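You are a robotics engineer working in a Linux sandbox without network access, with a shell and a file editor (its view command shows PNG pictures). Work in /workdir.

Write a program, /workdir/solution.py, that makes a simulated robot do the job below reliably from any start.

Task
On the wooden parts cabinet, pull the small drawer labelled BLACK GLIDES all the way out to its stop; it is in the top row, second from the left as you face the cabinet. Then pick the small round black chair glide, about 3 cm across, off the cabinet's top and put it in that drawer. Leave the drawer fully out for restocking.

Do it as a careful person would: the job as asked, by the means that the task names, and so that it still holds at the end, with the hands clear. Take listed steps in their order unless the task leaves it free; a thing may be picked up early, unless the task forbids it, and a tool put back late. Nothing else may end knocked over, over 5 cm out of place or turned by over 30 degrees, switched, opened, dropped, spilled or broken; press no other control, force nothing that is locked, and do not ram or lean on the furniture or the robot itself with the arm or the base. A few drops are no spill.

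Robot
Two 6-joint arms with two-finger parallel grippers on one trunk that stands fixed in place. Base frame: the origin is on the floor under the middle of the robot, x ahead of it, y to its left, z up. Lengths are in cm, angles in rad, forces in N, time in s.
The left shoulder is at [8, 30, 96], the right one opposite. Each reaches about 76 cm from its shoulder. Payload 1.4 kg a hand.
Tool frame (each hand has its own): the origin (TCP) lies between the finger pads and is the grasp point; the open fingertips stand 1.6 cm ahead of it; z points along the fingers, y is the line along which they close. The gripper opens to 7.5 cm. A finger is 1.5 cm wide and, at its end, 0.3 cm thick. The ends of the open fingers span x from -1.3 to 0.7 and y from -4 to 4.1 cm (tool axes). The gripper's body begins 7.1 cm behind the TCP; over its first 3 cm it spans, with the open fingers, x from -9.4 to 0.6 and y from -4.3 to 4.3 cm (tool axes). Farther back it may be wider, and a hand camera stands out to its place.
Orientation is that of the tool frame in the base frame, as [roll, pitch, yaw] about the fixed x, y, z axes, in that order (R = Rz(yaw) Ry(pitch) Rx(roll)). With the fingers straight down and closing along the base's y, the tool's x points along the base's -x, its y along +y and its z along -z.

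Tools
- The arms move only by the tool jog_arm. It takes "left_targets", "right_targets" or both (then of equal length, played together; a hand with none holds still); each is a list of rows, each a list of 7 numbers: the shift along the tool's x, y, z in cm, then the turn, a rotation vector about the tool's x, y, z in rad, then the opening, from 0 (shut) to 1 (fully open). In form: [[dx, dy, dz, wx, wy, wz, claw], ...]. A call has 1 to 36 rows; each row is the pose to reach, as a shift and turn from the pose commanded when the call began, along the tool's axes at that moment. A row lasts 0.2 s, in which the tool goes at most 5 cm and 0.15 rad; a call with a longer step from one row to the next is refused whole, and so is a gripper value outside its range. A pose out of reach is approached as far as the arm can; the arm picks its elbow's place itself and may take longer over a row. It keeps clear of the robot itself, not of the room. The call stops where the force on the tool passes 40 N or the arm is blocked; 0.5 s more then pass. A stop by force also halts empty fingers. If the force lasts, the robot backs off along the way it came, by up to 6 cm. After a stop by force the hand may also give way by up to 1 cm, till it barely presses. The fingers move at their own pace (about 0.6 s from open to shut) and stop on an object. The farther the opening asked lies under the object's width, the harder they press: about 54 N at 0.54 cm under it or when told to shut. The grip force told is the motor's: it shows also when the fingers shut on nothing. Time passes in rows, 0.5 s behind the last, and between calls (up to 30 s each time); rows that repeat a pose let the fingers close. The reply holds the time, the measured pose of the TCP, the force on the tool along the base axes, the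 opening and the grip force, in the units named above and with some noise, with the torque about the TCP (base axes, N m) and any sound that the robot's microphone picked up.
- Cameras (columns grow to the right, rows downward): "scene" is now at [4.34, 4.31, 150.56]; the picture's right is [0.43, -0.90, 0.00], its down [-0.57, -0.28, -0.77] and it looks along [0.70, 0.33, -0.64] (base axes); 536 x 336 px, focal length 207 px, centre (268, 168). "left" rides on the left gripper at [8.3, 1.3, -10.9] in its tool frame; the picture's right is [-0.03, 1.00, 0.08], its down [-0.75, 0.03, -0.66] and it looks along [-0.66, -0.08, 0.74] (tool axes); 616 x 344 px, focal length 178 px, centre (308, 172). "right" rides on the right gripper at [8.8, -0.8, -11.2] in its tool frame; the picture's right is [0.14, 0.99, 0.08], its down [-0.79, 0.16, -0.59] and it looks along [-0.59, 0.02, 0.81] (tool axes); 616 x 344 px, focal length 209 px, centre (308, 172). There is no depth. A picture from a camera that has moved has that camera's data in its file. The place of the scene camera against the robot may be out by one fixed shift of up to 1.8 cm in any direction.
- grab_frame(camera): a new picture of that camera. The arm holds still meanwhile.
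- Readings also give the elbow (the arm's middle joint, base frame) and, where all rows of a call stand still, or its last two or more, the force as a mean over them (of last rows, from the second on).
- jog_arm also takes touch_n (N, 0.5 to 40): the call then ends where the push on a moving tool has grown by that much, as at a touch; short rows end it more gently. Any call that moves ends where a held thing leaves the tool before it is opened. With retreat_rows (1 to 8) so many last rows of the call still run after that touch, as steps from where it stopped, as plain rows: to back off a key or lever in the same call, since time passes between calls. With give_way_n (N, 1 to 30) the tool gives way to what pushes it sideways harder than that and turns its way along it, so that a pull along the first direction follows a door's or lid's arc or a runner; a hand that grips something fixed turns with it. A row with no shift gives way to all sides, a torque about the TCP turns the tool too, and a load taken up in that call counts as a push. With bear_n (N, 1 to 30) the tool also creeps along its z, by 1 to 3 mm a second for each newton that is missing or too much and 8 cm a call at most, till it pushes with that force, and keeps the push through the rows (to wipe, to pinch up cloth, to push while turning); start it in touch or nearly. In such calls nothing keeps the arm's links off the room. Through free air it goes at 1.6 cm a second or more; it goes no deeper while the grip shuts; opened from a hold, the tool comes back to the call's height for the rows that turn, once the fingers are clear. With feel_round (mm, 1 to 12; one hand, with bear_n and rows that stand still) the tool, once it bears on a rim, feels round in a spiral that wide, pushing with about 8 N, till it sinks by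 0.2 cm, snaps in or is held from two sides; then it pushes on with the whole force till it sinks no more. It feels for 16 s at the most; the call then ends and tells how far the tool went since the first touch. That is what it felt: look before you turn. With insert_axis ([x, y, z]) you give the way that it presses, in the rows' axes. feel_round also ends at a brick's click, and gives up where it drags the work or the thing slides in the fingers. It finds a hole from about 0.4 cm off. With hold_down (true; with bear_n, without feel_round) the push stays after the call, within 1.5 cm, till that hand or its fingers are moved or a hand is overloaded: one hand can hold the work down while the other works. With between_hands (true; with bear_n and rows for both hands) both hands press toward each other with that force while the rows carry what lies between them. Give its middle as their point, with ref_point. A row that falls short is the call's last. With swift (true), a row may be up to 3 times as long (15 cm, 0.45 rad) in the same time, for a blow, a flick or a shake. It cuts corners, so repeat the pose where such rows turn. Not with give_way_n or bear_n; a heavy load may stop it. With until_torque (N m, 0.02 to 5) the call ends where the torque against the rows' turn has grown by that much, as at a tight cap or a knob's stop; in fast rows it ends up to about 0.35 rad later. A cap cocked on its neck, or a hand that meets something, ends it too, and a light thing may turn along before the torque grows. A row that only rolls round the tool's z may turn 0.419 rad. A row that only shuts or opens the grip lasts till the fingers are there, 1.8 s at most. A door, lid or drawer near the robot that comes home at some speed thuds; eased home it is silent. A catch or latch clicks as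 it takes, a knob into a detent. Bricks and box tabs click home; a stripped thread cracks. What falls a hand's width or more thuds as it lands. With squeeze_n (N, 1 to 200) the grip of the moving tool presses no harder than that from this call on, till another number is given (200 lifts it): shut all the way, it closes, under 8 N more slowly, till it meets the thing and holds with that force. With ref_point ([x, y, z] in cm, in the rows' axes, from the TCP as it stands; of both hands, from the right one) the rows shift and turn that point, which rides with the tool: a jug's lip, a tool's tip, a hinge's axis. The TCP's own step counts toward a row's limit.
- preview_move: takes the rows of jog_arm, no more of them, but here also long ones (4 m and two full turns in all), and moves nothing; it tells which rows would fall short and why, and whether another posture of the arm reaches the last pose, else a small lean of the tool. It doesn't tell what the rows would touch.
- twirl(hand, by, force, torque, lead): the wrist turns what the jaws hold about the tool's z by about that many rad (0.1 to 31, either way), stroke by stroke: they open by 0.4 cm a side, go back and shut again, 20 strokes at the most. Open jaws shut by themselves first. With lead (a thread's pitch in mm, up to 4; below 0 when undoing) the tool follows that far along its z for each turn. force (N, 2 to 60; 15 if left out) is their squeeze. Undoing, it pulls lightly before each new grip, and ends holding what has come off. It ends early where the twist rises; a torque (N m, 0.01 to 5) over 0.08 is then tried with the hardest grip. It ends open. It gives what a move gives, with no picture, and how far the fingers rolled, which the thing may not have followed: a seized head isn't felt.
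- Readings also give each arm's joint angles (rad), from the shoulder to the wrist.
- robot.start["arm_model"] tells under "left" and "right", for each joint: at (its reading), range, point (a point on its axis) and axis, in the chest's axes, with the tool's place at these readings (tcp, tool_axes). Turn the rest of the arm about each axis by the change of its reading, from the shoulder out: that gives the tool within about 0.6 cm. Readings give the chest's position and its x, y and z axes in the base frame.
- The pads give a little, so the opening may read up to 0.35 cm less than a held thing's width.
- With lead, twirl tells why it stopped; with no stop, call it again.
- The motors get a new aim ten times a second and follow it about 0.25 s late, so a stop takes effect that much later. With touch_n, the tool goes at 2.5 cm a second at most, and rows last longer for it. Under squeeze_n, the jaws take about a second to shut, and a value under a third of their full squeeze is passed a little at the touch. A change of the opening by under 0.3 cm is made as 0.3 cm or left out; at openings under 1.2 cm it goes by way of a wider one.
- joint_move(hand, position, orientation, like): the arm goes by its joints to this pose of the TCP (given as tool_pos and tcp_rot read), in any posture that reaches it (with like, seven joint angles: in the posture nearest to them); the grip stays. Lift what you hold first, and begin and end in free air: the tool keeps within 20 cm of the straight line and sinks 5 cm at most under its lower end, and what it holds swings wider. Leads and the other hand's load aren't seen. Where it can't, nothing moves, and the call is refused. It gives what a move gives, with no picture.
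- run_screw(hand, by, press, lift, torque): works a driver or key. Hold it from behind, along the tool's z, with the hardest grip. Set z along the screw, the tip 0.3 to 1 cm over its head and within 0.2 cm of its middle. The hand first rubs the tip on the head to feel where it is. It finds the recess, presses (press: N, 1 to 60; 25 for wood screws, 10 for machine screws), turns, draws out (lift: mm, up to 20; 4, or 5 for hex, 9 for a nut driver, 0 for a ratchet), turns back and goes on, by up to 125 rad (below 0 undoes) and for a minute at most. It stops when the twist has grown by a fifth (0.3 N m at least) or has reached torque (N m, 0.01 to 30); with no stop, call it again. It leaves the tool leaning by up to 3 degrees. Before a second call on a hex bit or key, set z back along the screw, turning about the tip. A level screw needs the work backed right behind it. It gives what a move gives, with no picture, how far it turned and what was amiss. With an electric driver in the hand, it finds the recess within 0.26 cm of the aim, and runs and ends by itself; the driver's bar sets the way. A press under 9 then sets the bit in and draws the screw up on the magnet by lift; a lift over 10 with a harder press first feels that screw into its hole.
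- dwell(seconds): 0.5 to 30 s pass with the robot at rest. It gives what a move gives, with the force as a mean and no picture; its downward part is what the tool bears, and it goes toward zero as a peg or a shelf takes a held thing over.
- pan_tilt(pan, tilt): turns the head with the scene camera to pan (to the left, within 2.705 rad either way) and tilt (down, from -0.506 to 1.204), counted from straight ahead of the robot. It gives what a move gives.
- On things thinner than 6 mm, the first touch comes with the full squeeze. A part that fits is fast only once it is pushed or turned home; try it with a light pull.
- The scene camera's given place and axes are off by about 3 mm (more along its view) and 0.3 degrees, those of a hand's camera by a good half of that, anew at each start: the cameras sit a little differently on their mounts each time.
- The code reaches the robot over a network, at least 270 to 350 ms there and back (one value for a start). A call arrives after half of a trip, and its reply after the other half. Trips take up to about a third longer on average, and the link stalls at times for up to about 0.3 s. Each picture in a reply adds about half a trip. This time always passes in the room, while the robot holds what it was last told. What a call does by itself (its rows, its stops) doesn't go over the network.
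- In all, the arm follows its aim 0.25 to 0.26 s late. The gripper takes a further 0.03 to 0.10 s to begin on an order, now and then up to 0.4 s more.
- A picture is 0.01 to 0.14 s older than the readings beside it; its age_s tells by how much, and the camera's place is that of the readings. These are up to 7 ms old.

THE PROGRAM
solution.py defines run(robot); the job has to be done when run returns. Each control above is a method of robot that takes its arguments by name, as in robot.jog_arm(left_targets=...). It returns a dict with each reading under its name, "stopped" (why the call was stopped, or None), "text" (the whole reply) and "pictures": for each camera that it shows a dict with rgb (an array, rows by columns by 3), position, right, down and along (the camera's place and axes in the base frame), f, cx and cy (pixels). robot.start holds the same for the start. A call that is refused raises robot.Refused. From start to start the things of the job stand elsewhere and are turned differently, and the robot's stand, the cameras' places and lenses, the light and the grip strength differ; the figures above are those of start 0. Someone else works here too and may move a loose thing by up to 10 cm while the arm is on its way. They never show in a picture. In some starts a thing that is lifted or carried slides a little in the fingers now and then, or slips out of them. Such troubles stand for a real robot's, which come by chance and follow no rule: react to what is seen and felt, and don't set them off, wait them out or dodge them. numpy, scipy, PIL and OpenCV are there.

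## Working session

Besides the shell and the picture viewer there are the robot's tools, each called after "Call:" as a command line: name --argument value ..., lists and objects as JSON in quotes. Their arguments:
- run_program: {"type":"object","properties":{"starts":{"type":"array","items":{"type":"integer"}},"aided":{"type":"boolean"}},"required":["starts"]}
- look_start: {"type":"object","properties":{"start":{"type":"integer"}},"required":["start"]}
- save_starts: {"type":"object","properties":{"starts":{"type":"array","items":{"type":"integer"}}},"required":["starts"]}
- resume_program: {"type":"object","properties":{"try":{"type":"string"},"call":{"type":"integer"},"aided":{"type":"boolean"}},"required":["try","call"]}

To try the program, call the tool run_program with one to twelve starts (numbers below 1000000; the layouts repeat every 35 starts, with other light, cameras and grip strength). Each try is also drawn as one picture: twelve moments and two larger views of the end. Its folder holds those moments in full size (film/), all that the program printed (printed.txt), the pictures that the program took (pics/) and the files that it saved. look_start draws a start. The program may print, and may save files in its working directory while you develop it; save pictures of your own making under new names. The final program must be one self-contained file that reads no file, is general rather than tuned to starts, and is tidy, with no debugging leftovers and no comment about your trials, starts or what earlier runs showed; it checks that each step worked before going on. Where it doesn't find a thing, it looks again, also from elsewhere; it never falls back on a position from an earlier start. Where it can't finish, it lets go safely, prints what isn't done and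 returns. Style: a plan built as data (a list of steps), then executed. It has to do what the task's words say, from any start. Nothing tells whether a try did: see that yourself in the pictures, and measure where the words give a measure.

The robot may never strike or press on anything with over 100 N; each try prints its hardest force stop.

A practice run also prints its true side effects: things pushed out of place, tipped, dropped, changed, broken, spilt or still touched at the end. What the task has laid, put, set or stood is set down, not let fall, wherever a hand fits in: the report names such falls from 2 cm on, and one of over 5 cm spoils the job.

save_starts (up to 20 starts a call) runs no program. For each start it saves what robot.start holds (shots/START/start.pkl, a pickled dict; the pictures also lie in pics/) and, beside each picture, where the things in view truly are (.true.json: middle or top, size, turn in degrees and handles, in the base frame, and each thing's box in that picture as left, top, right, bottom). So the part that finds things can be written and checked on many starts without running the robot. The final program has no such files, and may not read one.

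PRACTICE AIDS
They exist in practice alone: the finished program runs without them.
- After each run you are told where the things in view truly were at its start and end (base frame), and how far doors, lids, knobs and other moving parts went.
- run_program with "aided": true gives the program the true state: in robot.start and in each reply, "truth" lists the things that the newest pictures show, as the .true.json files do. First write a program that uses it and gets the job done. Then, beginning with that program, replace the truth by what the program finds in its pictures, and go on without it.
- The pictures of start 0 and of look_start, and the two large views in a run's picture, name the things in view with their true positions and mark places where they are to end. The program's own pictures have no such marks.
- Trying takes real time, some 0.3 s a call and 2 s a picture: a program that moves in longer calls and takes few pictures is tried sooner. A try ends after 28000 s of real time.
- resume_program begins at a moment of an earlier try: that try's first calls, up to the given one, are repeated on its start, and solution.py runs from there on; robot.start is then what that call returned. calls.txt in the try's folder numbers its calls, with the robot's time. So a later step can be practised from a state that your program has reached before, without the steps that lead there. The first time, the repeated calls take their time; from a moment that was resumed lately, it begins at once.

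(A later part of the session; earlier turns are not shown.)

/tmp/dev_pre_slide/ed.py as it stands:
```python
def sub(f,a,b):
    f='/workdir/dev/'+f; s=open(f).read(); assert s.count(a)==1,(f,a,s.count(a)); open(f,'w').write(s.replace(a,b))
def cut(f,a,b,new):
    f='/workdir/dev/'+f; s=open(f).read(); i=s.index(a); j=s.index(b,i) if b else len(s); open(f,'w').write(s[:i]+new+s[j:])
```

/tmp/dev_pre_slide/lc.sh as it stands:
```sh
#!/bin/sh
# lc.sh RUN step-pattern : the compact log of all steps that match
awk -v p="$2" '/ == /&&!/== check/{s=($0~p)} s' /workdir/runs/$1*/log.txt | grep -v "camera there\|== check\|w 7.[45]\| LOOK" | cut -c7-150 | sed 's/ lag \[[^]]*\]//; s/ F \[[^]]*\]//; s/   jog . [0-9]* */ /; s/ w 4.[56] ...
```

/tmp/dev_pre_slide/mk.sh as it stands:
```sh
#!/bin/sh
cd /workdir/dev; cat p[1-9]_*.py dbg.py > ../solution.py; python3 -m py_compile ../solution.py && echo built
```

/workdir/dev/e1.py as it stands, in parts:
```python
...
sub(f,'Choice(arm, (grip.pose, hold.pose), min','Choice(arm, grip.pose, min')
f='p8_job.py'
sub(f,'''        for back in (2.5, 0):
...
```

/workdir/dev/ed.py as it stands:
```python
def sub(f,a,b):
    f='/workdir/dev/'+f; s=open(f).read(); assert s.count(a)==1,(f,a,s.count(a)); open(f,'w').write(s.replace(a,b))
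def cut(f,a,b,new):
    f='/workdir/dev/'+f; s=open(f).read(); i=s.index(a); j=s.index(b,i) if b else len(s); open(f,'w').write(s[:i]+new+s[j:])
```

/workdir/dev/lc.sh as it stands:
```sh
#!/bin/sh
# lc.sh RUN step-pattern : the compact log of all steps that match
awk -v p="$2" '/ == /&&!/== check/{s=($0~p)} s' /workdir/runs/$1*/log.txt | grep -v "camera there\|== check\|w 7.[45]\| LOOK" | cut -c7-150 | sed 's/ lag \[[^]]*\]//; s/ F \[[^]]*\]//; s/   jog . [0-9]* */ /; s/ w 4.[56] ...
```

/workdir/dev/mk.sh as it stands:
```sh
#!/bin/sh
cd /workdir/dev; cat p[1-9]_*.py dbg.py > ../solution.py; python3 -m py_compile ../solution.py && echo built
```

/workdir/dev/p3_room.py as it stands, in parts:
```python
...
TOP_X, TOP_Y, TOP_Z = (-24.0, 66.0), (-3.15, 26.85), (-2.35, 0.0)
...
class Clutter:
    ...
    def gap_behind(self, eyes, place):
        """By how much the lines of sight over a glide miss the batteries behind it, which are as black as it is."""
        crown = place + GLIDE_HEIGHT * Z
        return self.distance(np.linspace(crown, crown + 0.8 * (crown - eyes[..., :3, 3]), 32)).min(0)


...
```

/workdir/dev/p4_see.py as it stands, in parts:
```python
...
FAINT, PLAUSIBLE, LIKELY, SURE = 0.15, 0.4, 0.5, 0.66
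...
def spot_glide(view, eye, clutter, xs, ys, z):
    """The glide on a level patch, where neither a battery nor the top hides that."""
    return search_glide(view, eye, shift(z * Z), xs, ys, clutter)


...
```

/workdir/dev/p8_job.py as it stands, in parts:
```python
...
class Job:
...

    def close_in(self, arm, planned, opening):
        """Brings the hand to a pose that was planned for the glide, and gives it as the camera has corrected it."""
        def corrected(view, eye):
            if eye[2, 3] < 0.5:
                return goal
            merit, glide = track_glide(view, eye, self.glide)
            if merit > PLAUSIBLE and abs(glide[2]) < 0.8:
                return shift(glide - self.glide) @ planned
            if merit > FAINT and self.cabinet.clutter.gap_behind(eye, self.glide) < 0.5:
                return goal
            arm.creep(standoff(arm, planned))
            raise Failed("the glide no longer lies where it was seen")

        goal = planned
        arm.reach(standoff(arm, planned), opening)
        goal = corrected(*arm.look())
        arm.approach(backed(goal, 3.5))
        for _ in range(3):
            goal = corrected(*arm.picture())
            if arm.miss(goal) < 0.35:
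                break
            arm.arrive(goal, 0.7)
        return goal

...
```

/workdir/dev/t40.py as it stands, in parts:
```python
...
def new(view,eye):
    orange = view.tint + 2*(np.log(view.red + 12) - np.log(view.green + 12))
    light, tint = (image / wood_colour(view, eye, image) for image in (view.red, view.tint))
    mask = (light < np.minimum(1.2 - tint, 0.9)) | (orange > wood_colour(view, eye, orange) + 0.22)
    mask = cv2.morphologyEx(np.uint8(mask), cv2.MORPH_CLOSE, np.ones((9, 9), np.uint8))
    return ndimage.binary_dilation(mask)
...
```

```bash
cd /workdir/dev; python3 - <<'E'
from ed import *
sub('p8_job.py','''            if merit > FAINT and self.cabinet.clutter.gap_behind(eye, self.glide) < 0.5:
''','''            if merit > FAINT and self.blends_in(view, eye):
''')
sub('p8_job.py','''    def close_in(self''','''    def blends_in(self, view, eye):
        """Whether the glide's place has a battery behind it, and the picture shows no glide elsewhere."""
        clutter = self.cabinet.clutter
        return clutter.gap_behind(eye, self.glide) < 0.5 and spot_glide(view, eye, clutter, TOP_X, TOP_Y, 0)[0] < SURE

    def close_in(self''')
E
./mk.sh;  awk 'length>120{print FILENAME": "FNR}' p[1-9]_*.py
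```

```text
built
```

Call:
run_program --starts '[2102,2103]'

```text
start 2102: the program ran to its end; ended at 262 s after 88 calls; force stops 0; side effects: none; picture: runs/036_start2102/film.png
truly, at the start (base frame, cm): black glides drawer middle [73.5, 5.3, 88.3], slid to 2.57 (shut 0.0, open 16.4); felt glide middle [62.5, 9.4, 97.1], turned 25.0 degrees; white glides drawer middle [66.3, 17.5, 88.3], slid to 0.0 (shut 0.0, open 16.4); beech plugs ten drawer middle [66.3, 17.5, 79.8], slid to 0.0 (shut 0.0, open 16.4); beech keys sixty drawer middle [66.3, 17.5, 71.3], slid to 0.0 (shut 0.0, open 16.4); beech shims six drawer middle [66.3, 17.5, 62.8], slid to 0.0 (shut 0.0, open 16.4); six millimetre beech shim middle [66.9, 18.2, 61.1], turned -53.0 degrees; beech plugs twelve drawer middle [75.4, 6.9, 79.8], slid to 0.0 (shut 0.0, open 16.4); speaker battery middle [77.5, -9.7, 101.4], turned -46.0 degrees
truly, at the end (base frame, cm): black glides drawer middle [63.0, -3.8, 88.3], slid to 16.4 (shut 0.0, open 16.4); felt glide middle [61.8, -4.4, 87.0], turned 26.0 degrees; cab a top [63.8, -3.1, 86.3], turned -49.0 degrees
truly, parts that move: black glides drawer slides from 0 (shut) to 164 (open) mm: 25.7 at the start, 25.7 to 164 on the way, 164 at the end; white glides drawer slides from 0 (shut) to 164 (open) mm: 0 at the start, 0 to 0 on the way, 0 at the end; beech plugs ten drawer slides from 0 (shut) to 164 (open) mm: 0 at the start, 0 to 0 on the way, 0 at the end; beech keys sixty drawer slides from 0 (shut) to 164 (open) mm: 0 at the start, 0 to 0 on the way, 0 at the end; beech shims six drawer slides from 0 (shut) to 164 (open) mm: 0 at the start, 0 to 0 on the way, 0 at the end; beech plugs twelve drawer slides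 from 0 (shut) to 164 (open) mm: 0 at the start, 0 to 0 on the way, 0 at the end; brown glides drawer slides from 0 (shut) to 164 (open) mm: 0 at the start, 0 to 0 on the way, 0 at the end; beech plugs fourteen drawer slides from 0 (shut) to 164 (open) mm: 0 at the start, 0 to 0 on the way, 0 at the end
pick the glide up: the glide no longer lies where it was seen
Done: the glide lies in the drawer, and the drawer is fully out.

start 2103: the program ran to its end; ended at 273 s after 86 calls; force stops 0; side effects: none; picture: runs/036_start2103/film.png
truly, at the start (base frame, cm): black glides drawer middle [62.8, -2.7, 87.3], slid to 2.57 (shut 0.0, open 16.4); felt glide middle [60.6, 10.5, 96.3], turned -157.0 degrees; grey glides drawer middle [66.1, -30.7, 87.3], slid to 0.0 (shut 0.0, open 16.4); speaker battery middle [62.4, -21.7, 100.5], turned -89.0 degrees; beech plugs sixteen drawer middle [66.1, -30.7, 78.8], slid to 0.0 (shut 0.0, open 16.4); brown glides drawer middle [65.8, -16.7, 87.3], slid to 0.0 (shut 0.0, open 16.4); beige glides drawer middle [66.5, -44.7, 87.3], slid to 0.0 (shut 0.0, open 16.4); beech plugs fourteen drawer middle [65.8, -16.7, 78.8], slid to 0.0 (shut 0.0, open 16.4); white glides drawer middle [65.1, 11.3, 87.3], slid to 0.0 (shut 0.0, open 16.4); beech keys forty drawer middle [66.5, -44.7, 78.8], slid to 0.0 (shut 0.0, open 16.4); beech knobs twenty-five drawer middle [66.1, -30.7, 70.3], slid to 0.0 (shut 0.0, open 16.4); beech plugs ten drawer middle [65.1, 11.3, 78.8], slid to 0.0 (shut 0.0, open 16.4); speaker battery middle [62.1, -8.7, 100.5], turned -86.0 degrees; battery charger middle [65.8, -50.4, 98.5], turned -89.0 degrees; beech knobs twenty drawer middle [65.8, -16.7, 70.3], slid to 0.0 (shut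 0.0, open 16.4); speaker battery middle [58.6, 2.9, 100.5], turned -117.0 degrees
truly, at the end (base frame, cm): black glides drawer middle [49.0, -3.1, 87.3], slid to 16.39 (shut 0.0, open 16.4); felt glide middle [45.6, -2.7, 86.2], turned 123.0 degrees; cab a top [50.1, -3.0, 85.3], turned -89.0 degrees
truly, parts that move: black glides drawer slides from 0 (shut) to 164 (open) mm: 25.7 at the start, 25.7 to 164 on the way, 163.9 at the end; grey glides drawer slides from 0 (shut) to 164 (open) mm: 0 at the start, 0 to 0 on the way, 0 at the end; beech plugs sixteen drawer slides from 0 (shut) to 164 (open) mm: 0 at the start, 0 to 0 on the way, 0 at the end; brown glides drawer slides from 0 (shut) to 164 (open) mm: 0 at the start, 0 to 0 on the way, 0 at the end; beige glides drawer slides from 0 (shut) to 164 (open) mm: 0 at the start, 0 to 0 on the way, 0 at the end; beech plugs fourteen drawer slides from 0 (shut) to 164 (open) mm: 0 at the start, 0 to 0 on the way, 0 at the end; white glides drawer slides from 0 (shut) to 164 (open) mm: 0 at the start, 0 to 0 on the way, 0 at the end; beech keys forty drawer slides from 0 (shut) to 164 (open) mm: 0 at the start, 0 to 0 on the way, 0 at the end
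pick the glide up: the glide no longer lies where it was seen
Done: the glide lies in the drawer, and the drawer is fully out.
```

```bash
cd /workdir/dev; ./lc.sh 036_start2102 "pull the drawer" | cut -c1-1500; cd ../runs/035_start2102; awk '{printf "%s:%s%s ", $1,$2,($4=="grab_frame"?"G":"")}' calls.txt | cut -c1-800; echo; ls pics/*.png | sed 's/pics.//' | paste -sd' ' | cut -c1-400; python3 -c "
from PIL import Image
import glob
fs=[f for f in sorted(glob.glob('pics/*.png'))][5:11]
W=Image.new('RGB',(616*2,344*3))
for i,f in enumerate(fs): W.paste(Image.open(f),(616*(i%2),344*(i//2)))
W.save('/workdir/pics/a.png'); print(fs)"
```

```text
 == pull the drawer out to its stop pull_drawer|CHOOSE nd can get at the knob [('l',1.31,0.59),('r',1.33,0.86),('l',1.3,0.13),('r',1.37,0.31)] -> l [0.1,-0.9,-8.3] z[0.49,0.87,0.03] y[0.06,0,|[-2.88,-10.36,-3.77] w 3.99 |[-1.83,-8.21,-8.25] w 3.99 |T [-1.32,-6.72,-7.84] w 3.99 |T [-1.34,-6.46,-7.82] w 3.99 |[-0.91,-5.31,-7.84] w 3.99 |[-0.93,-5.41,-8.08] w 3.99 |T [-0.34,-4.49,-7.9] w 3.99 |[0.02,-3.49,-8.04] w 3.99 |[0.02,-3.45,-8.11] w 3.99 |[0.11,-3.45,-8.36] w 2.13 |[0.22,-14.16,-8.36] w 2.13 |[0.23,-15.03,-8.34] w 2.13 |[0.24,-15.77,-8.36] w 2.13 |[0.23,-16.57,-8.36] w 2.13 |[0.21,-17.38,-8.39] w 2.13 |[0.22,-17.88,-8.38] w 2.13 |[0.22,-17.94,-8.35] w 2.13 |[0.27,-17.78,-8.33] w 2.13 |[0.33,-18.64,-8.13] w 4.03 |T [-1.17,-20.96,-9.54] w 4.03 |[-6.54,-26.77,-0.36] w 4.03 
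1:0.4G 2:10.2 3:14.9 4:22.7 5:23.1G 6:33.8 7:35.1 8:35.5G 9:41.7 10:46.4 11:46.8G 12:50.1 13:50.4G 14:52.5 15:53.9 16:58.4 17:60.2 18:60.6G 19:66.6 20:68.9 21:69.3G 22:71.9 23:72.3G 24:74.6 25:75.6 26:77.1 27:78.8 28:79.8 29:81.5 30:85.0 31:86.4 32:87.9 33:89.4 34:90.9 35:92.3 36:93.8 37:95.0 38:96.8 39:98.8 40:105.7 41:107.3 42:107.7G 43:117.1 44:117.4G 45:125.8 46:133.5 47:133.9G 48:142.8 49:148.5 50:148.9G 51:150.8 52:157.3 53:158.9 54:159.3G 55:168.4 56:171.5 57:178.6 58:178.9G 59:184.9 60:185.2G 61:194.8 62:195.2G 63:204.4 64:212.5 65:214.8 66:215.2G 67:219.5 68:219.9G 69:239.5 70:241.6 71:243.4 72:251.5 73:252.9 74:253.3G 75:255.8 76:256.2G 77:258.5 78:260.0 79:261.2 80:262.3 81:263.5 82:263.8G 83:265.3 84:266.6 85:267.8 86:269.1 87:274.9 88:277.1 89:279.6 90:285.6 91:287.5 92:287.8G

000_left.png 000_right.png 000_scene.png 001_scene.png 007_left.png 011_left.png 015_left.png 018_left.png 025_left.png 029_left.png 032_left.png 056_left.png 059_left.png 064_right.png 068_right.png 074_right.png 080_left.png 082_left.png 085_left.png 090_right.png 092_right.png 100_left.png 102_left.png 108_left.png 120_left.png 124_right.png 127_right.png 130_right.png 134_right.png 139_right.p
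['pics/011_left.png', 'pics/015_left.png', 'pics/018_left.png', 'pics/025_left.png', 'pics/029_left.png', 'pics/032_left.png']
```

View /workdir/pics/a.png

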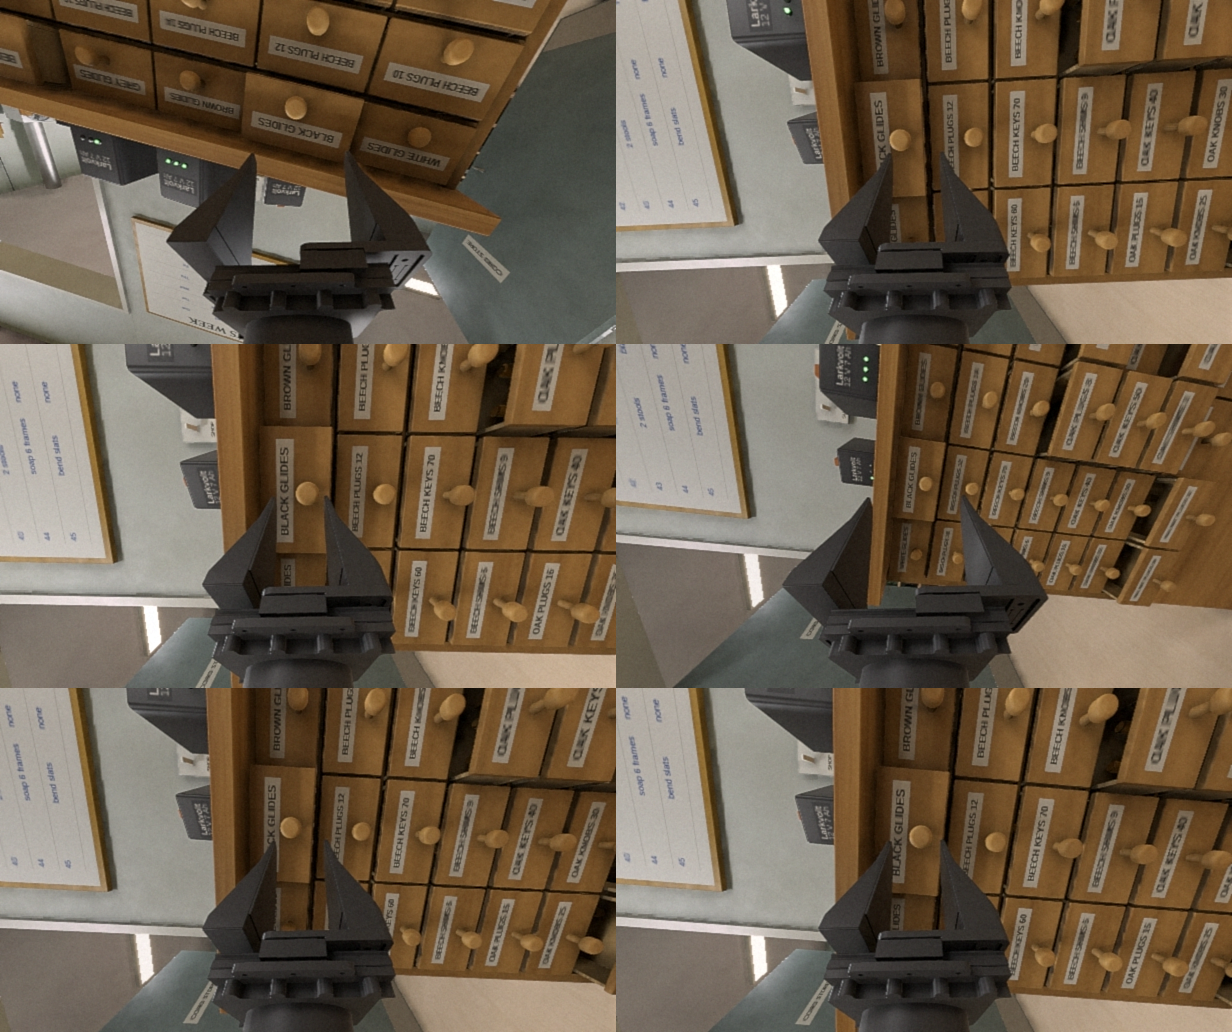

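```bash
cd /workdir/dev; cat p[1-9]_*.py > ../solution.py; python3 -m py_compile ../solution.py && cp ../solution.py bak/final_b.py; grep -c "_say\|pickle" ../solution.py; md5sum ../solution.py
```

```text
0
4002f96b05a9e935aba33c12be1aede2  ../solution.py
```

Call:
run_program --starts '[2112,2113,2114,2115,2116,2117,2118,2119,2120,2121,2122,2123]'

```text
start 2112: the program ran to its end; ended at 213 s after 76 calls; force stops 0; side effects: none; picture: runs/037_start2112/film.png
truly, at the start (base frame, cm): black glides drawer middle [69.5, -15.6, 87.3], slid to 0.0 (shut 0.0, open 16.4); felt glide middle [74.9, 0.5, 96.2], turned -11.0 degrees; battery charger middle [37.8, -51.9, 98.3], turned -131.0 degrees; beech plugs eight drawer middle [32.9, -57.9, 87.3], slid to 0.0 (shut 0.0, open 16.4); beige glides drawer middle [42.0, -47.3, 87.3], slid to 0.0 (shut 0.0, open 16.4); battery charger lead middle [46.8, -62.0, 100.5]; beech keys fifty drawer middle [32.9, -57.9, 78.8], slid to 0.0 (shut 0.0, open 16.4); beech keys forty drawer middle [42.0, -47.3, 78.8], slid to 0.0 (shut 0.0, open 16.4); grey glides drawer middle [48.9, -34.7, 87.3], slid to 3.04 (shut 0.0, open 16.4); speaker battery middle [52.5, -29.9, 100.4], turned -131.0 degrees; beech shims three drawer middle [30.8, -56.1, 70.3], slid to 2.75 (shut 0.0, open 16.4); three millimetre beech shim middle [27.1, -52.9, 68.4], turned -134.0 degrees; beech knobs thirty drawer middle [42.0, -47.3, 70.3], slid to 0.0 (shut 0.0, open 16.4); beech plugs sixteen drawer middle [51.2, -36.7, 78.8], slid to -0.0 (shut 0.0, open 16.4); beech knobs twenty-five drawer middle [51.2, -36.7, 70.3], slid to 0.0 (shut 0.0, open 16.4); oak plugs fourteen drawer middle [32.9, -57.9, 61.8], slid to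 0.0 (shut 0.0, open 16.4)
truly, at the end (base frame, cm): black glides drawer middle [57.1, -4.8, 87.3], slid to 16.4 (shut 0.0, open 16.4); felt glide middle [56.4, -3.1, 86.1], turned -26.0 degrees; cab a top [57.9, -5.5, 85.3], turned -131.0 degrees; battery charger middle [37.8, -51.9, 98.3], turned -131.0 degrees; battery charger power switch middle [34.0, -56.3, 100.2], turned to 0.0 degrees (shut 0.0, open 90.0); beige glides drawer middle [42.0, -47.3, 87.3], slid to 0.0 (shut 0.0, open 16.4); speaker battery middle [52.5, -29.9, 100.4], turned -131.0 degrees; grey glides drawer middle [48.9, -34.7, 87.3], slid to 3.04 (shut 0.0, open 16.4); beech plugs eight drawer middle [32.9, -57.9, 87.3], slid to 0.0 (shut 0.0, open 16.4); fifty millimetre beech tenon key middle [31.7, -53.6, 77.2], turned -44.0 degrees; beech keys forty drawer middle [42.0, -47.3, 78.8], slid to 0.0 (shut 0.0, open 16.4); beech keys fifty drawer middle [32.9, -57.9, 78.8], slid to 0.0 (shut 0.0, open 16.4); beech plugs sixteen drawer middle [51.2, -36.7, 78.8], slid to -0.0 (shut 0.0, open 16.4); battery charger lead middle [46.8, -62.0, 100.5]; three millimetre beech shim middle [27.1, -52.9, 68.4], turned -134.0 degrees; speaker battery middle [61.0, -20.1, 100.4], turned -128.0 degrees
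truly, parts that move: black glides drawer slides from 0 (shut) to 164 (open) mm: 0 at the start, 0 to 164 on the way, 164 at the end; beech plugs eight drawer slides from 0 (shut) to 164 (open) mm: 0 at the start, 0 to 0 on the way, 0 at the end; beige glides drawer slides from 0 (shut) to 164 (open) mm: 0 at the start, 0 to 0 on the way, 0 at the end; beech keys fifty drawer slides from 0 (shut) to 164 (open) mm: 0 at the start, 0 to 0 on the way, 0 at the end; beech keys forty drawer slides from 0 (shut) to 164 (open) mm: 0 at the start, 0 to 0 on the way, 0 at the end; grey glides drawer slides from 0 (shut) to 164 (open) mm: 30.4 at the start, 30.4 to 30.4 on the way, 30.4 at the end; beech shims three drawer slides from 0 (shut) to 164 (open) mm: 27.5 at the start, 27.5 to 27.5 on the way, 27.5 at the end; beech knobs thirty drawer slides from 0 (shut) to 164 (open) mm: 0 at the start, 0 to 0 on the way, 0 at the end
Done: the glide lies in the drawer, and the drawer is fully out.

start 2113: the program ran to its end; ended at 230 s after 77 calls; force stops 0; side effects: none; picture: runs/037_start2113/film.png
truly, at the start (base frame, cm): black glides drawer middle [63.9, 9.0, 86.4], slid to 0.0 (shut 0.0, open 16.4); felt glide middle [58.2, 25.7, 95.3], turned -12.0 degrees; white glides drawer middle [51.3, 15.5, 86.4], slid to 2.63 (shut 0.0, open 16.4); size ten beech plug middle [52.5, 21.1, 76.8], turned -33.0 degrees; beech plugs ten drawer middle [51.3, 15.6, 77.9], slid to 2.51 (shut 0.0, open 16.4); size ten beech plug middle [56.5, 18.0, 76.8], turned -33.0 degrees; beech keys sixty drawer middle [52.9, 17.6, 69.4], slid to 0.0 (shut 0.0, open 16.4); beech shims six drawer middle [52.9, 17.6, 60.9], slid to 0.0 (shut 0.0, open 16.4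); six millimetre beech shim middle [53.4, 18.4, 59.2], turned -41.0 degrees; size twelve beech plug middle [63.3, 12.3, 76.8], turned -33.0 degrees; beech plugs twelve drawer middle [62.2, 6.8, 77.9], slid to 2.78 (shut 0.0, open 16.4); speaker battery middle [65.6, 11.2, 99.6], turned 17.0 degrees; beech keys seventy drawer middle [63.9, 9.0, 69.4], slid to 0.0 (shut 0.0, open 16.4); size twelve beech plug middle [67.3, 9.2, 76.8], turned -33.0 degrees; oak plugs sixteen drawer middle [52.9, 17.6, 52.4], slid to 0.0 (shut 0.0, open 16.4)
truly, at the end (base frame, cm): black glides drawer middle [53.8, -3.9, 86.4], slid to 16.4 (shut 0.0, open 16.4); felt glide middle [51.9, -9.3, 85.2], turned -92.0 degrees; cab a top [54.4, -3.1, 84.4], turned -38.0 degrees; white glides drawer middle [51.3, 15.5, 86.4], slid to 2.63 (shut 0.0, open 16.4); beech plugs ten drawer middle [51.3, 15.6, 77.9], slid to 2.51 (shut 0.0, open 16.4)
truly, parts that move: black glides drawer slides from 0 (shut) to 164 (open) mm: 0 at the start, 0 to 164 on the way, 164 at the end; white glides drawer slides from 0 (shut) to 164 (open) mm: 26.3 at the start, 26.3 to 26.3 on the way, 26.3 at the end; beech plugs ten drawer slides from 0 (shut) to 164 (open) mm: 25.1 at the start, 25.1 to 25.1 on the way, 25.1 at the end; beech keys sixty drawer slides from 0 (shut) to 164 (open) mm: 0 at the start, 0 to 0 on the way, 0 at the end; beech shims six drawer slides from 0 (shut) to 164 (open) mm: 0 at the start, 0 to 0 on the way, 0 at the end; beech plugs twelve drawer slides from 0 (shut) to 164 (open) mm: 27.8 at the start, 27.8 to 27.8 on the way, 27.8 at the end; beech keys seventy drawer slides from 0 (shut) to 164 (open) mm: 0 at the start, 0 to 0 on the way, 0 at the end; oak plugs sixteen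 drawer slides from 0 (shut) to 164 (open) mm: 0 at the start, 0 to 0 on the way, 0 at the end
Done: the glide lies in the drawer, and the drawer is fully out.

start 2114: the program ran to its end; ended at 225 s after 79 calls; force stops 0; side effects: none; picture: runs/037_start2114/film.png
truly, at the start (base frame, cm): black glides drawer middle [57.1, 10.5, 88.0], slid to 0.0 (shut 0.0, open 16.4); felt glide middle [53.3, 26.9, 96.9], turned 111.0 degrees; beech plugs fourteen drawer middle [66.2, -0.5, 79.5], slid to 2.94 (shut 0.0, open 16.4); brown glides drawer middle [68.0, 1.8, 88.0], slid to 0.0 (shut 0.0, open 16.4); beech plugs ten drawer middle [46.2, 19.3, 79.5], slid to 0.0 (shut 0.0, open 16.4); beech knobs twenty drawer middle [66.1, -0.7, 71.0], slid to 3.17 (shut 0.0, open 16.4); beech plugs twelve drawer middle [57.1, 10.5, 79.5], slid to 0.0 (shut 0.0, open 16.4)
truly, at the end (base frame, cm): black glides drawer middle [46.9, -2.2, 88.0], slid to 16.4 (shut 0.0, open 16.4); felt glide middle [45.2, -6.2, 86.8], turned 23.0 degrees; cab a top [47.5, -1.4, 86.0], turned -39.0 degrees; white glides drawer middle [46.2, 19.3, 88.0], slid to 0.0 (shut 0.0, open 16.4); beech plugs ten drawer middle [46.2, 19.3, 79.5], slid to 0.0 (shut 0.0, open 16.4)
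truly, parts that move: black glides drawer slides from 0 (shut) to 164 (open) mm: 0 at the start, 0 to 164 on the way, 164 at the end; beech plugs fourteen drawer slides from 0 (shut) to 164 (open) mm: 29.4 at the start, 29.4 to 29.4 on the way, 29.4 at the end; brown glides drawer slides from 0 (shut) to 164 (open) mm: 0 at the start, 0 to 0 on the way, 0 at the end; beech plugs ten drawer slides from 0 (shut) to 164 (open) mm: 0 at the start, 0 to 0 on the way, 0 at the end; beech knobs twenty drawer slides from 0 (shut) to 164 (open) mm: 31.7 at the start, 31.7 to 31.7 on the way, 31.7 at the end; beech plugs twelve drawer slides from 0 (shut) to 164 (open) mm: 0 at the start, 0 to 0 on the way, 0 at the end; workshop light switch turns from 0 (shut) to 60 (open) degrees: 60 at the start, 60 to 60 on the way, 60 at the end; beech keys seventy drawer slides from 0 (shut) to 164 (open) mm: 0 at the start, 0 to 0 on the way, 0 at the end
Done: the glide lies in the drawer, and the drawer is fully out.

start 2115: the program ran to its end; ended at 552 s after 184 calls; force stops 0; side effects: none; picture: runs/037_start2115/film.png
truly, at the start (base frame, cm): black glides drawer middle [64.9, -0.1, 88.0], slid to 0.0 (shut 0.0, open 16.4); twenty-five millimetre beech knob middle [54.7, -27.3, 70.4], turned -98.0 degrees; speaker battery middle [60.9, 10.7, 101.2], turned -104.0 degrees; white glides drawer middle [66.1, 13.9, 88.0], slid to 0.0 (shut 0.0, open 16.4); grey glides drawer middle [62.5, -28.0, 88.0], slid to 0.0 (shut 0.0, open 16.4); beech plugs ten drawer middle [66.1, 13.9, 79.5], slid to 0.0 (shut 0.0, open 16.4); beige glides drawer middle [61.4, -41.9, 88.0], slid to 0.0 (shut 0.0, open 16.4); beech plugs sixteen drawer middle [62.5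, -28.0, 79.5], slid to 0.0 (shut 0.0, open 16.4); sixty millimetre beech tenon key middle [59.5, 12.0, 69.5], turned -8.0 degrees; beech knobs twenty-five drawer middle [59.6, -27.7, 71.0], slid to 3.0 (shut 0.0, open 16.4); beech keys forty drawer middle [61.4, -41.9, 79.5], slid to 0.0 (shut 0.0, open 16.4); beech keys sixty drawer middle [63.5, 14.1, 71.0], slid to 2.56 (shut 0.0, open 16.4); speaker battery middle [60.0, -17.2, 101.2], turned -95.0 degrees; brown glides drawer middle [61.1, -13.8, 88.0], slid to 2.65 (shut 0.0, open 16.4); beech knobs thirty drawer middle [58.6, -41.7, 71.0], slid to 2.78 (shut 0.0, open 16.4); twenty-five millimetre beech knob middle [60.5, -27.8, 70.4], turned -100.0 degrees
truly, at the end (base frame, cm): black glides drawer middle [48.6, 1.3, 88.0], slid to 16.4 (shut 0.0, open 16.4); felt glide middle [45.0, 1.9, 86.8], turned 118.0 degrees; cab a top [49.6, 1.2, 86.0], turned -95.0 degrees; speaker battery middle [60.0, -17.2, 101.2], turned -95.0 degrees
truly, parts that move: black glides drawer slides from 0 (shut) to 164 (open) mm: 0 at the start, 0 to 164 on the way, 164 at the end; white glides drawer slides from 0 (shut) to 164 (open) mm: 0 at the start, 0 to 0 on the way, 0 at the end; grey glides drawer slides from 0 (shut) to 164 (open) mm: 0 at the start, 0 to 0 on the way, 0 at the end; beech plugs ten drawer slides from 0 (shut) to 164 (open) mm: 0 at the start, 0 to 0 on the way, 0 at the end; beige glides drawer slides from 0 (shut) to 164 (open) mm: 0 at the start, 0 to 0 on the way, 0 at the end; beech plugs sixteen drawer slides from 0 (shut) to 164 (open) mm: 0 at the start, 0 to 0 on the way, 0 at the end; beech knobs twenty-five drawer slides from 0 (shut) to 164 (open) mm: 30 at the start, 30 to 30 on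 the way, 30 at the end; beech keys forty drawer slides from 0 (shut) to 164 (open) mm: 0 at the start, 0 to 0 on the way, 0 at the end
Done: the glide lies in the drawer, and the drawer is fully out.

start 2116: the program ran to its end; ended at 278 s after 103 calls; force stops 0; side effects: none; picture: runs/037_start2116/film.png
truly, at the start (base frame, cm): black glides drawer middle [63.4, -2.6, 86.6], slid to 0.0 (shut 0.0, open 16.4); felt glide middle [59.7, 15.5, 95.6], turned -55.0 degrees; white glides drawer middle [61.3, 11.6, 86.6], slid to 3.09 (shut 0.0, open 16.4); grey glides drawer middle [61.3, -30.5, 86.6], slid to 0.0 (shut 0.0, open 16.4); speaker battery middle [58.6, -19.5, 99.8], turned -94.0 degrees; brown glides drawer middle [59.3, -16.3, 86.6], slid to 3.01 (shut 0.0, open 16.4); beech plugs sixteen drawer middle [61.3, -30.5, 78.1], slid to 0.0 (shut 0.0, open 16.4); beech plugs ten drawer middle [64.4, 11.4, 78.1], slid to 0.0 (shut 0.0, open 16.4); beige glides drawer middle [60.3, -44.5, 86.6], slid to 0.0 (shut 0.0, open 16.4); beech keys forty drawer middle [60.3, -44.5, 78.1], slid to 0.0 (shut 0.0, open 16.4); speaker battery middle [60.9, 4.8, 99.8], turned -105.0 degrees; battery charger middle [58.9, -50.0, 98.0], turned -94.0 degrees; beech knobs thirty drawer middle [57.8, -44.3, 69.6], slid to 2.5 (shut 0.0, open 16.4); beech knobs twenty-five drawer middle [61.3, -30.5, 69.6], slid to 0.0 (shut 0.0, open 16.4); beech plugs fourteen drawer middle [62.3, -16.5, 78.1], slid to 0.0 (shut 0.0, open 16.4); beech keys sixty drawer middle [64.4, 11.4, 69.6], slid to 0.0 (shut 0.0, open 16.4)
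truly, at the end (base frame, cm): black glides drawer middle [47.0, -1.4, 86.6], slid to 16.4 (shut 0.0, open 16.4); felt glide middle [43.4, -1.3, 85.5], turned -125.0 degrees; cab a top [48.0, -1.5, 84.7], turned -94.0 degrees; speaker battery middle [58.6, -19.5, 99.8], turned -94.0 degrees
truly, parts that move: black glides drawer slides from 0 (shut) to 164 (open) mm: 0 at the start, 0 to 164 on the way, 164 at the end; white glides drawer slides from 0 (shut) to 164 (open) mm: 30.9 at the start, 30.9 to 30.9 on the way, 30.9 at the end; grey glides drawer slides from 0 (shut) to 164 (open) mm: 0 at the start, 0 to 0 on the way, 0 at the end; brown glides drawer slides from 0 (shut) to 164 (open) mm: 30.1 at the start, 30.1 to 30.1 on the way, 30.1 at the end; beech plugs sixteen drawer slides from 0 (shut) to 164 (open) mm: 0 at the start, 0 to 0 on the way, 0 at the end; beech plugs ten drawer slides from 0 (shut) to 164 (open) mm: 0 at the start, 0 to 0 on the way, 0 at the end; beige glides drawer slides from 0 (shut) to 164 (open) mm: 0 at the start, 0 to 0 on the way, 0 at the end; beech keys forty drawer slides from 0 (shut) to 164 (open) mm: 0 at the start, 0 to 0 on the way, 0 at the end
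Done: the glide lies in the drawer, and the drawer is fully out.

start 2117: the program ran to its end; ended at 318 s after 137 calls; force stops 0; side effects: none; picture: runs/037_start2117/film.png
truly, at the start (base frame, cm): black glides drawer middle [57.6, 1.2, 87.0], slid to 0.0 (shut 0.0, open 16.4); felt glide middle [56.3, 17.5, 95.9], turned 89.0 degrees; speaker battery middle [55.7, -30.3, 100.1], turned -87.0 degrees; grey glides drawer middle [59.0, -26.7, 87.0], slid to 0.0 (shut 0.0, open 16.4); speaker battery middle [55.0, -17.3, 100.1], turned -84.0 degrees; beech keys forty drawer middle [56.8, -40.9, 78.5], slid to 2.92 (shut 0.0, open 16.4); beech plugs sixteen drawer middle [59.0, -26.7, 78.5], slid to 0.0 (shut 0.0, open 16.4); white glides drawer middle [56.8, 15.2, 87.0], slid to 0.0 (shut 0.0, open 16.4); beige glides drawer middle [59.7, -40.7, 87.0], slid to 0.0 (shut 0.0, open 16.4); beech plugs ten drawer middle [56.8, 15.2, 78.5], slid to 0.0 (shut 0.0, open 16.4); brown glides drawer middle [58.3, -12.7, 87.0], slid to 0.0 (shut 0.0, open 16.4); beech knobs twenty-five drawer middle [59.0, -26.7, 70.0], slid to 0.0 (shut 0.0, open 16.4); beech plugs fourteen drawer middle [58.3, -12.7, 78.5], slid to 0.0 (shut 0.0, open 16.4); battery charger middle [59.5, -46.7, 98.1], turned -87.0 degrees; beech keys sixty drawer middle [56.8, 15.2, 70.0], slid to 0.0 (shut 0.0, open 16.4); beech knobs thirty drawer middle [59.7, -40.7, 70.0], slid to 0.0 (shut 0.0, open 16.4)
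truly, at the end (base frame, cm): black glides drawer middle [41.2, 0.4, 87.0], slid to 16.4 (shut 0.0, open 16.4); felt glide middle [38.0, 0.5, 85.8], turned 30.0 degrees; cab a top [42.2, 0.4, 85.0], turned -87.0 degrees; speaker battery middle [55.7, -30.3, 100.1], turned -87.0 degrees; speaker battery middle [55.0, -17.3, 100.1], turned -84.0 degrees; grey glides drawer middle [59.0, -26.7, 87.0], slid to 0.0 (shut 0.0, open 16.4); speaker battery middle [54.4, -4.3, 100.1], turned -81.0 degrees; forty millimetre beech tenon key middle [53.0, -38.5, 76.9], turned 0.0 degrees
truly, parts that move: black glides drawer slides from 0 (shut) to 164 (open) mm: 0 at the start, 0 to 164 on the way, 164 at the end; grey glides drawer slides from 0 (shut) to 164 (open) mm: 0 at the start, 0 to 0 on the way, 0 at the end; beech keys forty drawer slides from 0 (shut) to 164 (open) mm: 29.2 at the start, 29.2 to 29.2 on the way, 29.2 at the end; beech plugs sixteen drawer slides from 0 (shut) to 164 (open) mm: 0 at the start, 0 to 0 on the way, 0 at the end; white glides drawer slides from 0 (shut) to 164 (open) mm: 0 at the start, 0 to 0 on the way, 0 at the end; beige glides drawer slides from 0 (shut) to 164 (open) mm: 0 at the start, 0 to 0 on the way, 0 at the end; beech plugs ten drawer slides from 0 (shut) to 164 (open) mm: 0 at the start, 0 to 0 on the way, 0 at the end; brown glides drawer slides from 0 (shut) to 164 (open) mm: 0 at the start, 0 to 0 on the way, 0 at the end
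Done: the glide lies in the drawer, and the drawer is fully out.

start 2118: the program ran to its end; ended at 231 s after 80 calls; force stops 0; side effects: none; picture: runs/037_start2118/film.png
truly, at the start (base frame, cm): 
truly, at the end (base frame, cm): black glides drawer middle [55.0, -3.2, 86.8], slid to 16.4 (shut 0.0, open 16.4); felt glide middle [52.7, -7.0, 85.6], turned -153.0 degrees; cab a top [55.8, -2.6, 84.8], turned -49.0 degrees
truly, parts that move: black glides drawer slides from 0 (shut) to 164 (open) mm: 32 at the start, 31.9 to 164 on the way, 164 at the end; white glides drawer slides from 0 (shut) to 164 (open) mm: 0 at the start, 0 to 0 on the way, 0 at the end; beech plugs ten drawer slides from 0 (shut) to 164 (open) mm: 0 at the start, 0 to 0 on the way, 0 at the end; beech plugs twelve drawer slides from 0 (shut) to 164 (open) mm: 0 at the start, 0 to 0 on the way, 0 at the end; brown glides drawer slides from 0 (shut) to 164 (open) mm: 0 at the start, 0 to 0 on the way, 0 at the end; beech plugs fourteen drawer slides from 0 (shut) to 164 (open) mm: 0 at the start, 0 to 0 on the way, 0 at the end; beech keys seventy drawer slides from 0 (shut) to 164 (open) mm: 0 at the start, 0 to 0 on the way, 0 at the end; beech keys sixty drawer slides from 0 (shut) to 164 (open) mm: 0 at the start, 0 to 0 on the way, 0 at the end
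Done: the glide lies in the drawer, and the drawer is fully out.

start 2119: the program ran to its end; ended at 278 s after 90 calls; force stops 0; side effects: none; picture: runs/037_start2119/film.png
truly, at the start (base frame, cm): black glides drawer middle [64.6, 35.7, 88.0], slid to 2.68 (shut 0.0, open 16.4); beech plugs ten drawer middle [50.8, 39.1, 79.5], slid to 0.0 (shut 0.0, open 16.4); beech keys sixty drawer middle [50.6, 36.3, 71.0], slid to 2.81 (shut 0.0, open 16.4); sixty millimetre beech tenon key middle [52.8, 32.3, 69.5], turned 84.0 degrees; beech shims six drawer middle [50.6, 36.6, 62.5], slid to 2.55 (shut 0.0, open 16.4); beech plugs twelve drawer middle [64.7, 38.4, 79.5], slid to 0.0 (shut 0.0, open 16.4); speaker battery middle [67.3, 34.3, 101.2], turned -22.0 degrees; beech keys seventy drawer middle [64.7, 38.4, 71.0], slid to 0.0 (shut 0.0, open 16.4); oak plugs sixteen drawer middle [50.8, 39.1, 54.0], slid to 0.0 (shut 0.0, open 16.4)
truly, at the end (base frame, cm): black glides drawer middle [63.9, 22.0, 88.0], slid to 16.4 (shut 0.0, open 16.4); felt glide middle [65.9, 16.4, 86.9], turned 154.0 degrees; cab a top [64.0, 23.1, 86.0], turned -3.0 degrees; white glides drawer middle [50.8, 39.1, 88.0], slid to 0.0 (shut 0.0, open 16.4); beech plugs ten drawer middle [50.8, 39.1, 79.5], slid to 0.0 (shut 0.0, open 16.4)
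truly, parts that move: black glides drawer slides from 0 (shut) to 164 (open) mm: 26.8 at the start, 26.8 to 164 on the way, 164 at the end; beech plugs ten drawer slides from 0 (shut) to 164 (open) mm: 0 at the start, 0 to 0 on the way, 0 at the end; beech keys sixty drawer slides from 0 (shut) to 164 (open) mm: 28.1 at the start, 28.1 to 28.1 on the way, 28.1 at the end; beech shims six drawer slides from 0 (shut) to 164 (open) mm: 25.5 at the start, 25.5 to 25.5 on the way, 25.5 at the end; beech plugs twelve drawer slides from 0 (shut) to 164 (open) mm: 0 at the start, 0 to 0 on the way, 0 at the end; beech keys seventy drawer slides from 0 (shut) to 164 (open) mm: 0 at the start, 0 to 0 on the way, 0 at the end; oak plugs sixteen drawer slides from 0 (shut) to 164 (open) mm: 0 at the start, 0 to 0 on the way, 0 at the end; brown glides drawer slides from 0 (shut) to 164 (open) mm: 0 at the start, 0 to 0 on the way, 0 at the end
Done: the glide lies in the drawer, and the drawer is fully out.

start 2120: the program ran to its end; ended at 204 s after 72 calls; force stops 0; side effects: none; picture: runs/037_start2120/film.png
truly, at the start (base frame, cm): black glides drawer middle [56.9, 39.6, 88.2], slid to 2.59 (shut 0.0, open 16.4); felt glide middle [56.0, 43.3, 97.1], turned 29.0 degrees; beech plugs ten drawer middle [47.7, 50.1, 79.7], slid to 3.22 (shut 0.0, open 16.4); white glides drawer middle [50.2, 52.1, 88.2], slid to 0.0 (shut 0.0, open 16.4); beech keys sixty drawer middle [48.0, 50.3, 71.2], slid to 2.75 (shut 0.0, open 16.4); sixty millimetre beech tenon key middle [46.6, 46.0, 69.7], turned 36.0 degrees; beech shims six drawer middle [50.2, 52.1, 62.7], slid to 0.0 (shut 0.0, open 16.4); seventy millimetre beech tenon key middle [52.1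, 38.8, 69.7], turned 36.0 degrees; speaker battery middle [52.4, 34.6, 101.4], turned -45.0 degrees
truly, at the end (base frame, cm): black glides drawer middle [46.2, 30.9, 88.2], slid to 16.4 (shut 0.0, open 16.4); felt glide middle [44.0, 29.5, 87.0], turned 7.0 degrees; cab a top [47.0, 31.5, 86.2], turned -51.0 degrees; speaker battery middle [52.4, 34.6, 101.4], turned -45.0 degrees; white glides drawer middle [50.2, 52.1, 88.2], slid to 0.0 (shut 0.0, open 16.4); speaker battery middle [60.5, 24.5, 101.4], turned -48.0 degrees; beech plugs ten drawer middle [47.7, 50.1, 79.7], slid to 3.22 (shut 0.0, open 16.4)
truly, parts that move: black glides drawer slides from 0 (shut) to 164 (open) mm: 25.9 at the start, 25.9 to 164 on the way, 164 at the end; beech plugs ten drawer slides from 0 (shut) to 164 (open) mm: 32.2 at the start, 32.2 to 32.2 on the way, 32.2 at the end; white glides drawer slides from 0 (shut) to 164 (open) mm: 0 at the start, 0 to 0 on the way, 0 at the end; beech keys sixty drawer slides from 0 (shut) to 164 (open) mm: 27.5 at the start, 27.5 to 27.5 on the way, 27.5 at the end; beech shims six drawer slides from 0 (shut) to 164 (open) mm: 0 at the start, 0 to 0 on the way, 0 at the end; brown glides drawer slides from 0 (shut) to 164 (open) mm: 0 at the start, 0 to 0 on the way, 0 at the end; beech plugs twelve drawer slides from 0 (shut) to 164 (open) mm: 0 at the start, 0 to 0 on the way, 0 at the end; finishing room light switch turns from 0 (shut) to 60 (open) degrees: 60 at the start, 60 to 60 on the way, 60 at the end
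Done: the glide lies in the drawer, and the drawer is fully out.

start 2121: the program ran to its end; ended at 220 s after 78 calls; force stops 0; side effects: none; picture: runs/037_start2121/film.png
truly, at the start (base frame, cm): black glides drawer middle [66.4, 30.3, 86.7], slid to 0.0 (shut 0.0, open 16.4); felt glide middle [62.7, 41.9, 95.6], turned 90.0 degrees; beech plugs ten drawer middle [56.0, 39.6, 78.2], slid to 0.0 (shut 0.0, open 16.4); speaker battery middle [60.4, 26.9, 99.9], turned -30.0 degrees; beech keys sixty drawer middle [56.0, 39.6, 69.7], slid to 0.0 (shut 0.0, open 16.4); beech plugs twelve drawer middle [64.7, 28.4, 78.2], slid to 2.56 (shut 0.0, open 16.4); beech shims six drawer middle [56.0, 39.6, 61.2], slid to 0.0 (shut 0.0, open 16.4); beech keys seventy drawer middle [66.4, 30.3, 69.7], slid to 0.0 (shut 0.0, open 16.4); speaker battery middle [71.7, 20.9, 99.9], turned -39.0 degrees
truly, at the end (base frame, cm): black glides drawer middle [55.5, 18.1, 86.7], slid to 16.4 (shut 0.0, open 16.4); felt glide middle [53.2, 16.1, 85.5], turned 34.0 degrees; cab a top [56.2, 18.8, 84.7], turned -42.0 degrees; white glides drawer middle [56.0, 39.6, 86.7], slid to 0.0 (shut 0.0, open 16.4); speaker battery middle [60.4, 26.9, 99.9], turned -30.0 degrees
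truly, parts that move: black glides drawer slides from 0 (shut) to 164 (open) mm: 0 at the start, 0 to 164 on the way, 164 at the end; beech plugs ten drawer slides from 0 (shut) to 164 (open) mm: 0 at the start, 0 to 0 on the way, 0 at the end; beech keys sixty drawer slides from 0 (shut) to 164 (open) mm: 0 at the start, 0 to 0 on the way, 0 at the end; beech plugs twelve drawer slides from 0 (shut) to 164 (open) mm: 25.6 at the start, 25.6 to 25.6 on the way, 25.6 at the end; beech shims six drawer slides from 0 (shut) to 164 (open) mm: 0 at the start, 0 to 0 on the way, 0 at the end; beech keys seventy drawer slides from 0 (shut) to 164 (open) mm: 0 at the start, 0 to 0 on the way, 0 at the end; white glides drawer slides from 0 (shut) to 164 (open) mm: 0 at the start, 0 to 0 on the way, 0 at the end; brown glides drawer slides from 0 (shut) to 164 (open) mm: 0 at the start, 0 to 0 on the way, 0 at the end
Done: the glide lies in the drawer, and the drawer is fully out.

start 2122: the program ran to its end; ended at 172 s after 45 calls; force stops 0; side effects: none; picture: runs/037_start2122/film.png
truly, at the start (base frame, cm): black glides drawer middle [60.3, -2.8, 86.9], slid to 3.16 (shut 0.0, open 16.4); felt glide middle [59.2, 1.8, 95.9], turned 115.0 degrees; beige glides drawer middle [56.5, -44.7, 86.9], slid to 2.62 (shut 0.0, open 16.4); grey glides drawer middle [60.6, -31.0, 86.9], slid to 0.0 (shut 0.0, open 16.4); beech plugs sixteen drawer middle [60.6, -31.0, 78.4], slid to 0.0 (shut 0.0, open 16.4); white glides drawer middle [64.9, 10.7, 86.9], slid to 0.0 (shut 0.0, open 16.4); beech plugs ten drawer middle [64.9, 10.7, 78.4], slid to 0.0 (shut 0.0, open 16.4); beech keys forty drawer middle [59.1, -45.0, 78.4], slid to 0.0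 (shut 0.0, open 16.4); brown glides drawer middle [62.0, -17.1, 86.9], slid to 0.0 (shut 0.0, open 16.4); battery charger middle [57.6, -50.5, 98.2], turned -96.0 degrees; beech knobs twenty-five drawer middle [60.6, -31.0, 69.9], slid to 0.0 (shut 0.0, open 16.4); beech plugs fourteen drawer middle [62.0, -17.1, 78.4], slid to 0.0 (shut 0.0, open 16.4); beech keys sixty drawer middle [64.9, 10.7, 69.9], slid to 0.0 (shut 0.0, open 16.4); size ten oak plug middle [54.2, -32.8, 60.3], turned -95.0 degrees; beech knobs thirty drawer middle [59.1, -45.0, 69.9], slid to 0.0 (shut 0.0, open 16.4); size ten oak plug middle [54.6, -28.0, 60.3], turned -95.0 degrees
truly, at the end (base frame, cm): 
truly, parts that move: black glides drawer slides from 0 (shut) to 164 (open) mm: 31.6 at the start, 31.6 to 31.6 on the way, 31.6 at the end; beige glides drawer slides from 0 (shut) to 164 (open) mm: 26.2 at the start, 26.2 to 26.2 on the way, 26.2 at the end; grey glides drawer slides from 0 (shut) to 164 (open) mm: 0 at the start, 0 to 0 on the way, 0 at the end; beech plugs sixteen drawer slides from 0 (shut) to 164 (open) mm: 0 at the start, 0 to 0 on the way, 0 at the end; white glides drawer slides from 0 (shut) to 164 (open) mm: 0 at the start, 0 to 0 on the way, 0 at the end; beech plugs ten drawer slides from 0 (shut) to 164 (open) mm: 0 at the start, 0 to 0 on the way, 0 at the end; beech keys forty drawer slides from 0 (shut) to 164 (open) mm: 0 at the start, 0 to 0 on the way, 0 at the end; brown glides drawer slides from 0 (shut) to 164 (open) mm: 0 at the start, 0 to 0 on the way, 0 at the end
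pull the drawer out to its stop: the left arm was stopped on its way
look at the drawer: the left arm was stopped on its way
look at the drawer: the left arm was stopped on its way
look at the drawer: the left arm was stopped on its way
look at the drawer: the left arm was stopped on its way
look at the drawer: the left arm was stopped on its way
look at the drawer: the left arm was stopped on its way
look at the drawer: the left arm was stopped on its way
look at the drawer: the left arm was stopped on its way
take the hands away: the left arm was stopped on its way
take the hands away: the left arm was stopped on its way
take the hands away: the left arm was stopped on its way
take the hands away: the left arm was stopped on its way
take the hands away: the left arm was stopped on its way
take the hands away: the left arm was stopped on its way
take the hands away: the left arm was stopped on its way
take the hands away: the left arm was stopped on its way
Not done: look at the drawer; pull the drawer out to its stop; find the glide; make room for the hand; draw the glide within reach; pick the glide up; carry the glide to the drawer; set the glide down in it; leave the drawer fully out; take the hands away.

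start 2123: the program ran to its end; ended at 199 s after 77 calls; force stops 0; side effects: none; picture: runs/037_start2123/film.png
truly, at the start (base frame, cm): black glides drawer middle [62.1, 56.1, 88.1], slid to 2.78 (shut 0.0, open 16.4); felt glide middle [42.8, 57.2, 97.1], turned 155.0 degrees; white glides drawer middle [48.2, 54.6, 88.1], slid to 3.27 (shut 0.0, open 16.4); beech plugs ten drawer middle [48.0, 57.9, 79.6], slid to 0.0 (shut 0.0, open 16.4); beech keys sixty drawer middle [48.0, 57.9, 71.1], slid to 0.0 (shut 0.0, open 16.4); speaker battery middle [51.1, 55.9, 101.3], turned -1.0 degrees; beech shims six drawer middle [48.0, 57.9, 62.6], slid to 0.0 (shut 0.0, open 16.4)
truly, at the end (base frame, cm): black glides drawer middle [63.0, 42.5, 88.1], slid to 16.4 (shut 0.0, open 16.4); felt glide middle [65.5, 39.2, 87.0], turned 165.0 degrees; white glides drawer middle [48.2, 54.6, 88.1], slid to 3.27 (shut 0.0, open 16.4); speaker battery middle [51.1, 55.9, 101.3], turned -1.0 degrees
truly, parts that move: black glides drawer slides from 0 (shut) to 164 (open) mm: 27.8 at the start, 27.8 to 164 on the way, 164 at the end; white glides drawer slides from 0 (shut) to 164 (open) mm: 32.7 at the start, 32.7 to 32.7 on the way, 32.7 at the end; beech plugs ten drawer slides from 0 (shut) to 164 (open) mm: 0 at the start, 0 to 0 on the way, 0 at the end; beech keys sixty drawer slides from 0 (shut) to 164 (open) mm: 0 at the start, 0 to 0 on the way, 0 at the end; beech shims six drawer slides from 0 (shut) to 164 (open) mm: 0 at the start, 0 to 0 on the way, 0 at the end; workshop light switch turns from 0 (shut) to 60 (open) degrees: 60 at the start, 60 to 60 on the way, 60 at the end; beech plugs twelve drawer slides from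 0 (shut) to 164 (open) mm: 26.8 at the start, 26.8 to 26.8 on the way, 26.8 at the end; beech keys seventy drawer slides from 0 (shut) to 164 (open) mm: 29.1 at the start, 29.1 to 29.1 on the way, 29.1 at the end
Done: the glide lies in the drawer, and the drawer is fully out.
```

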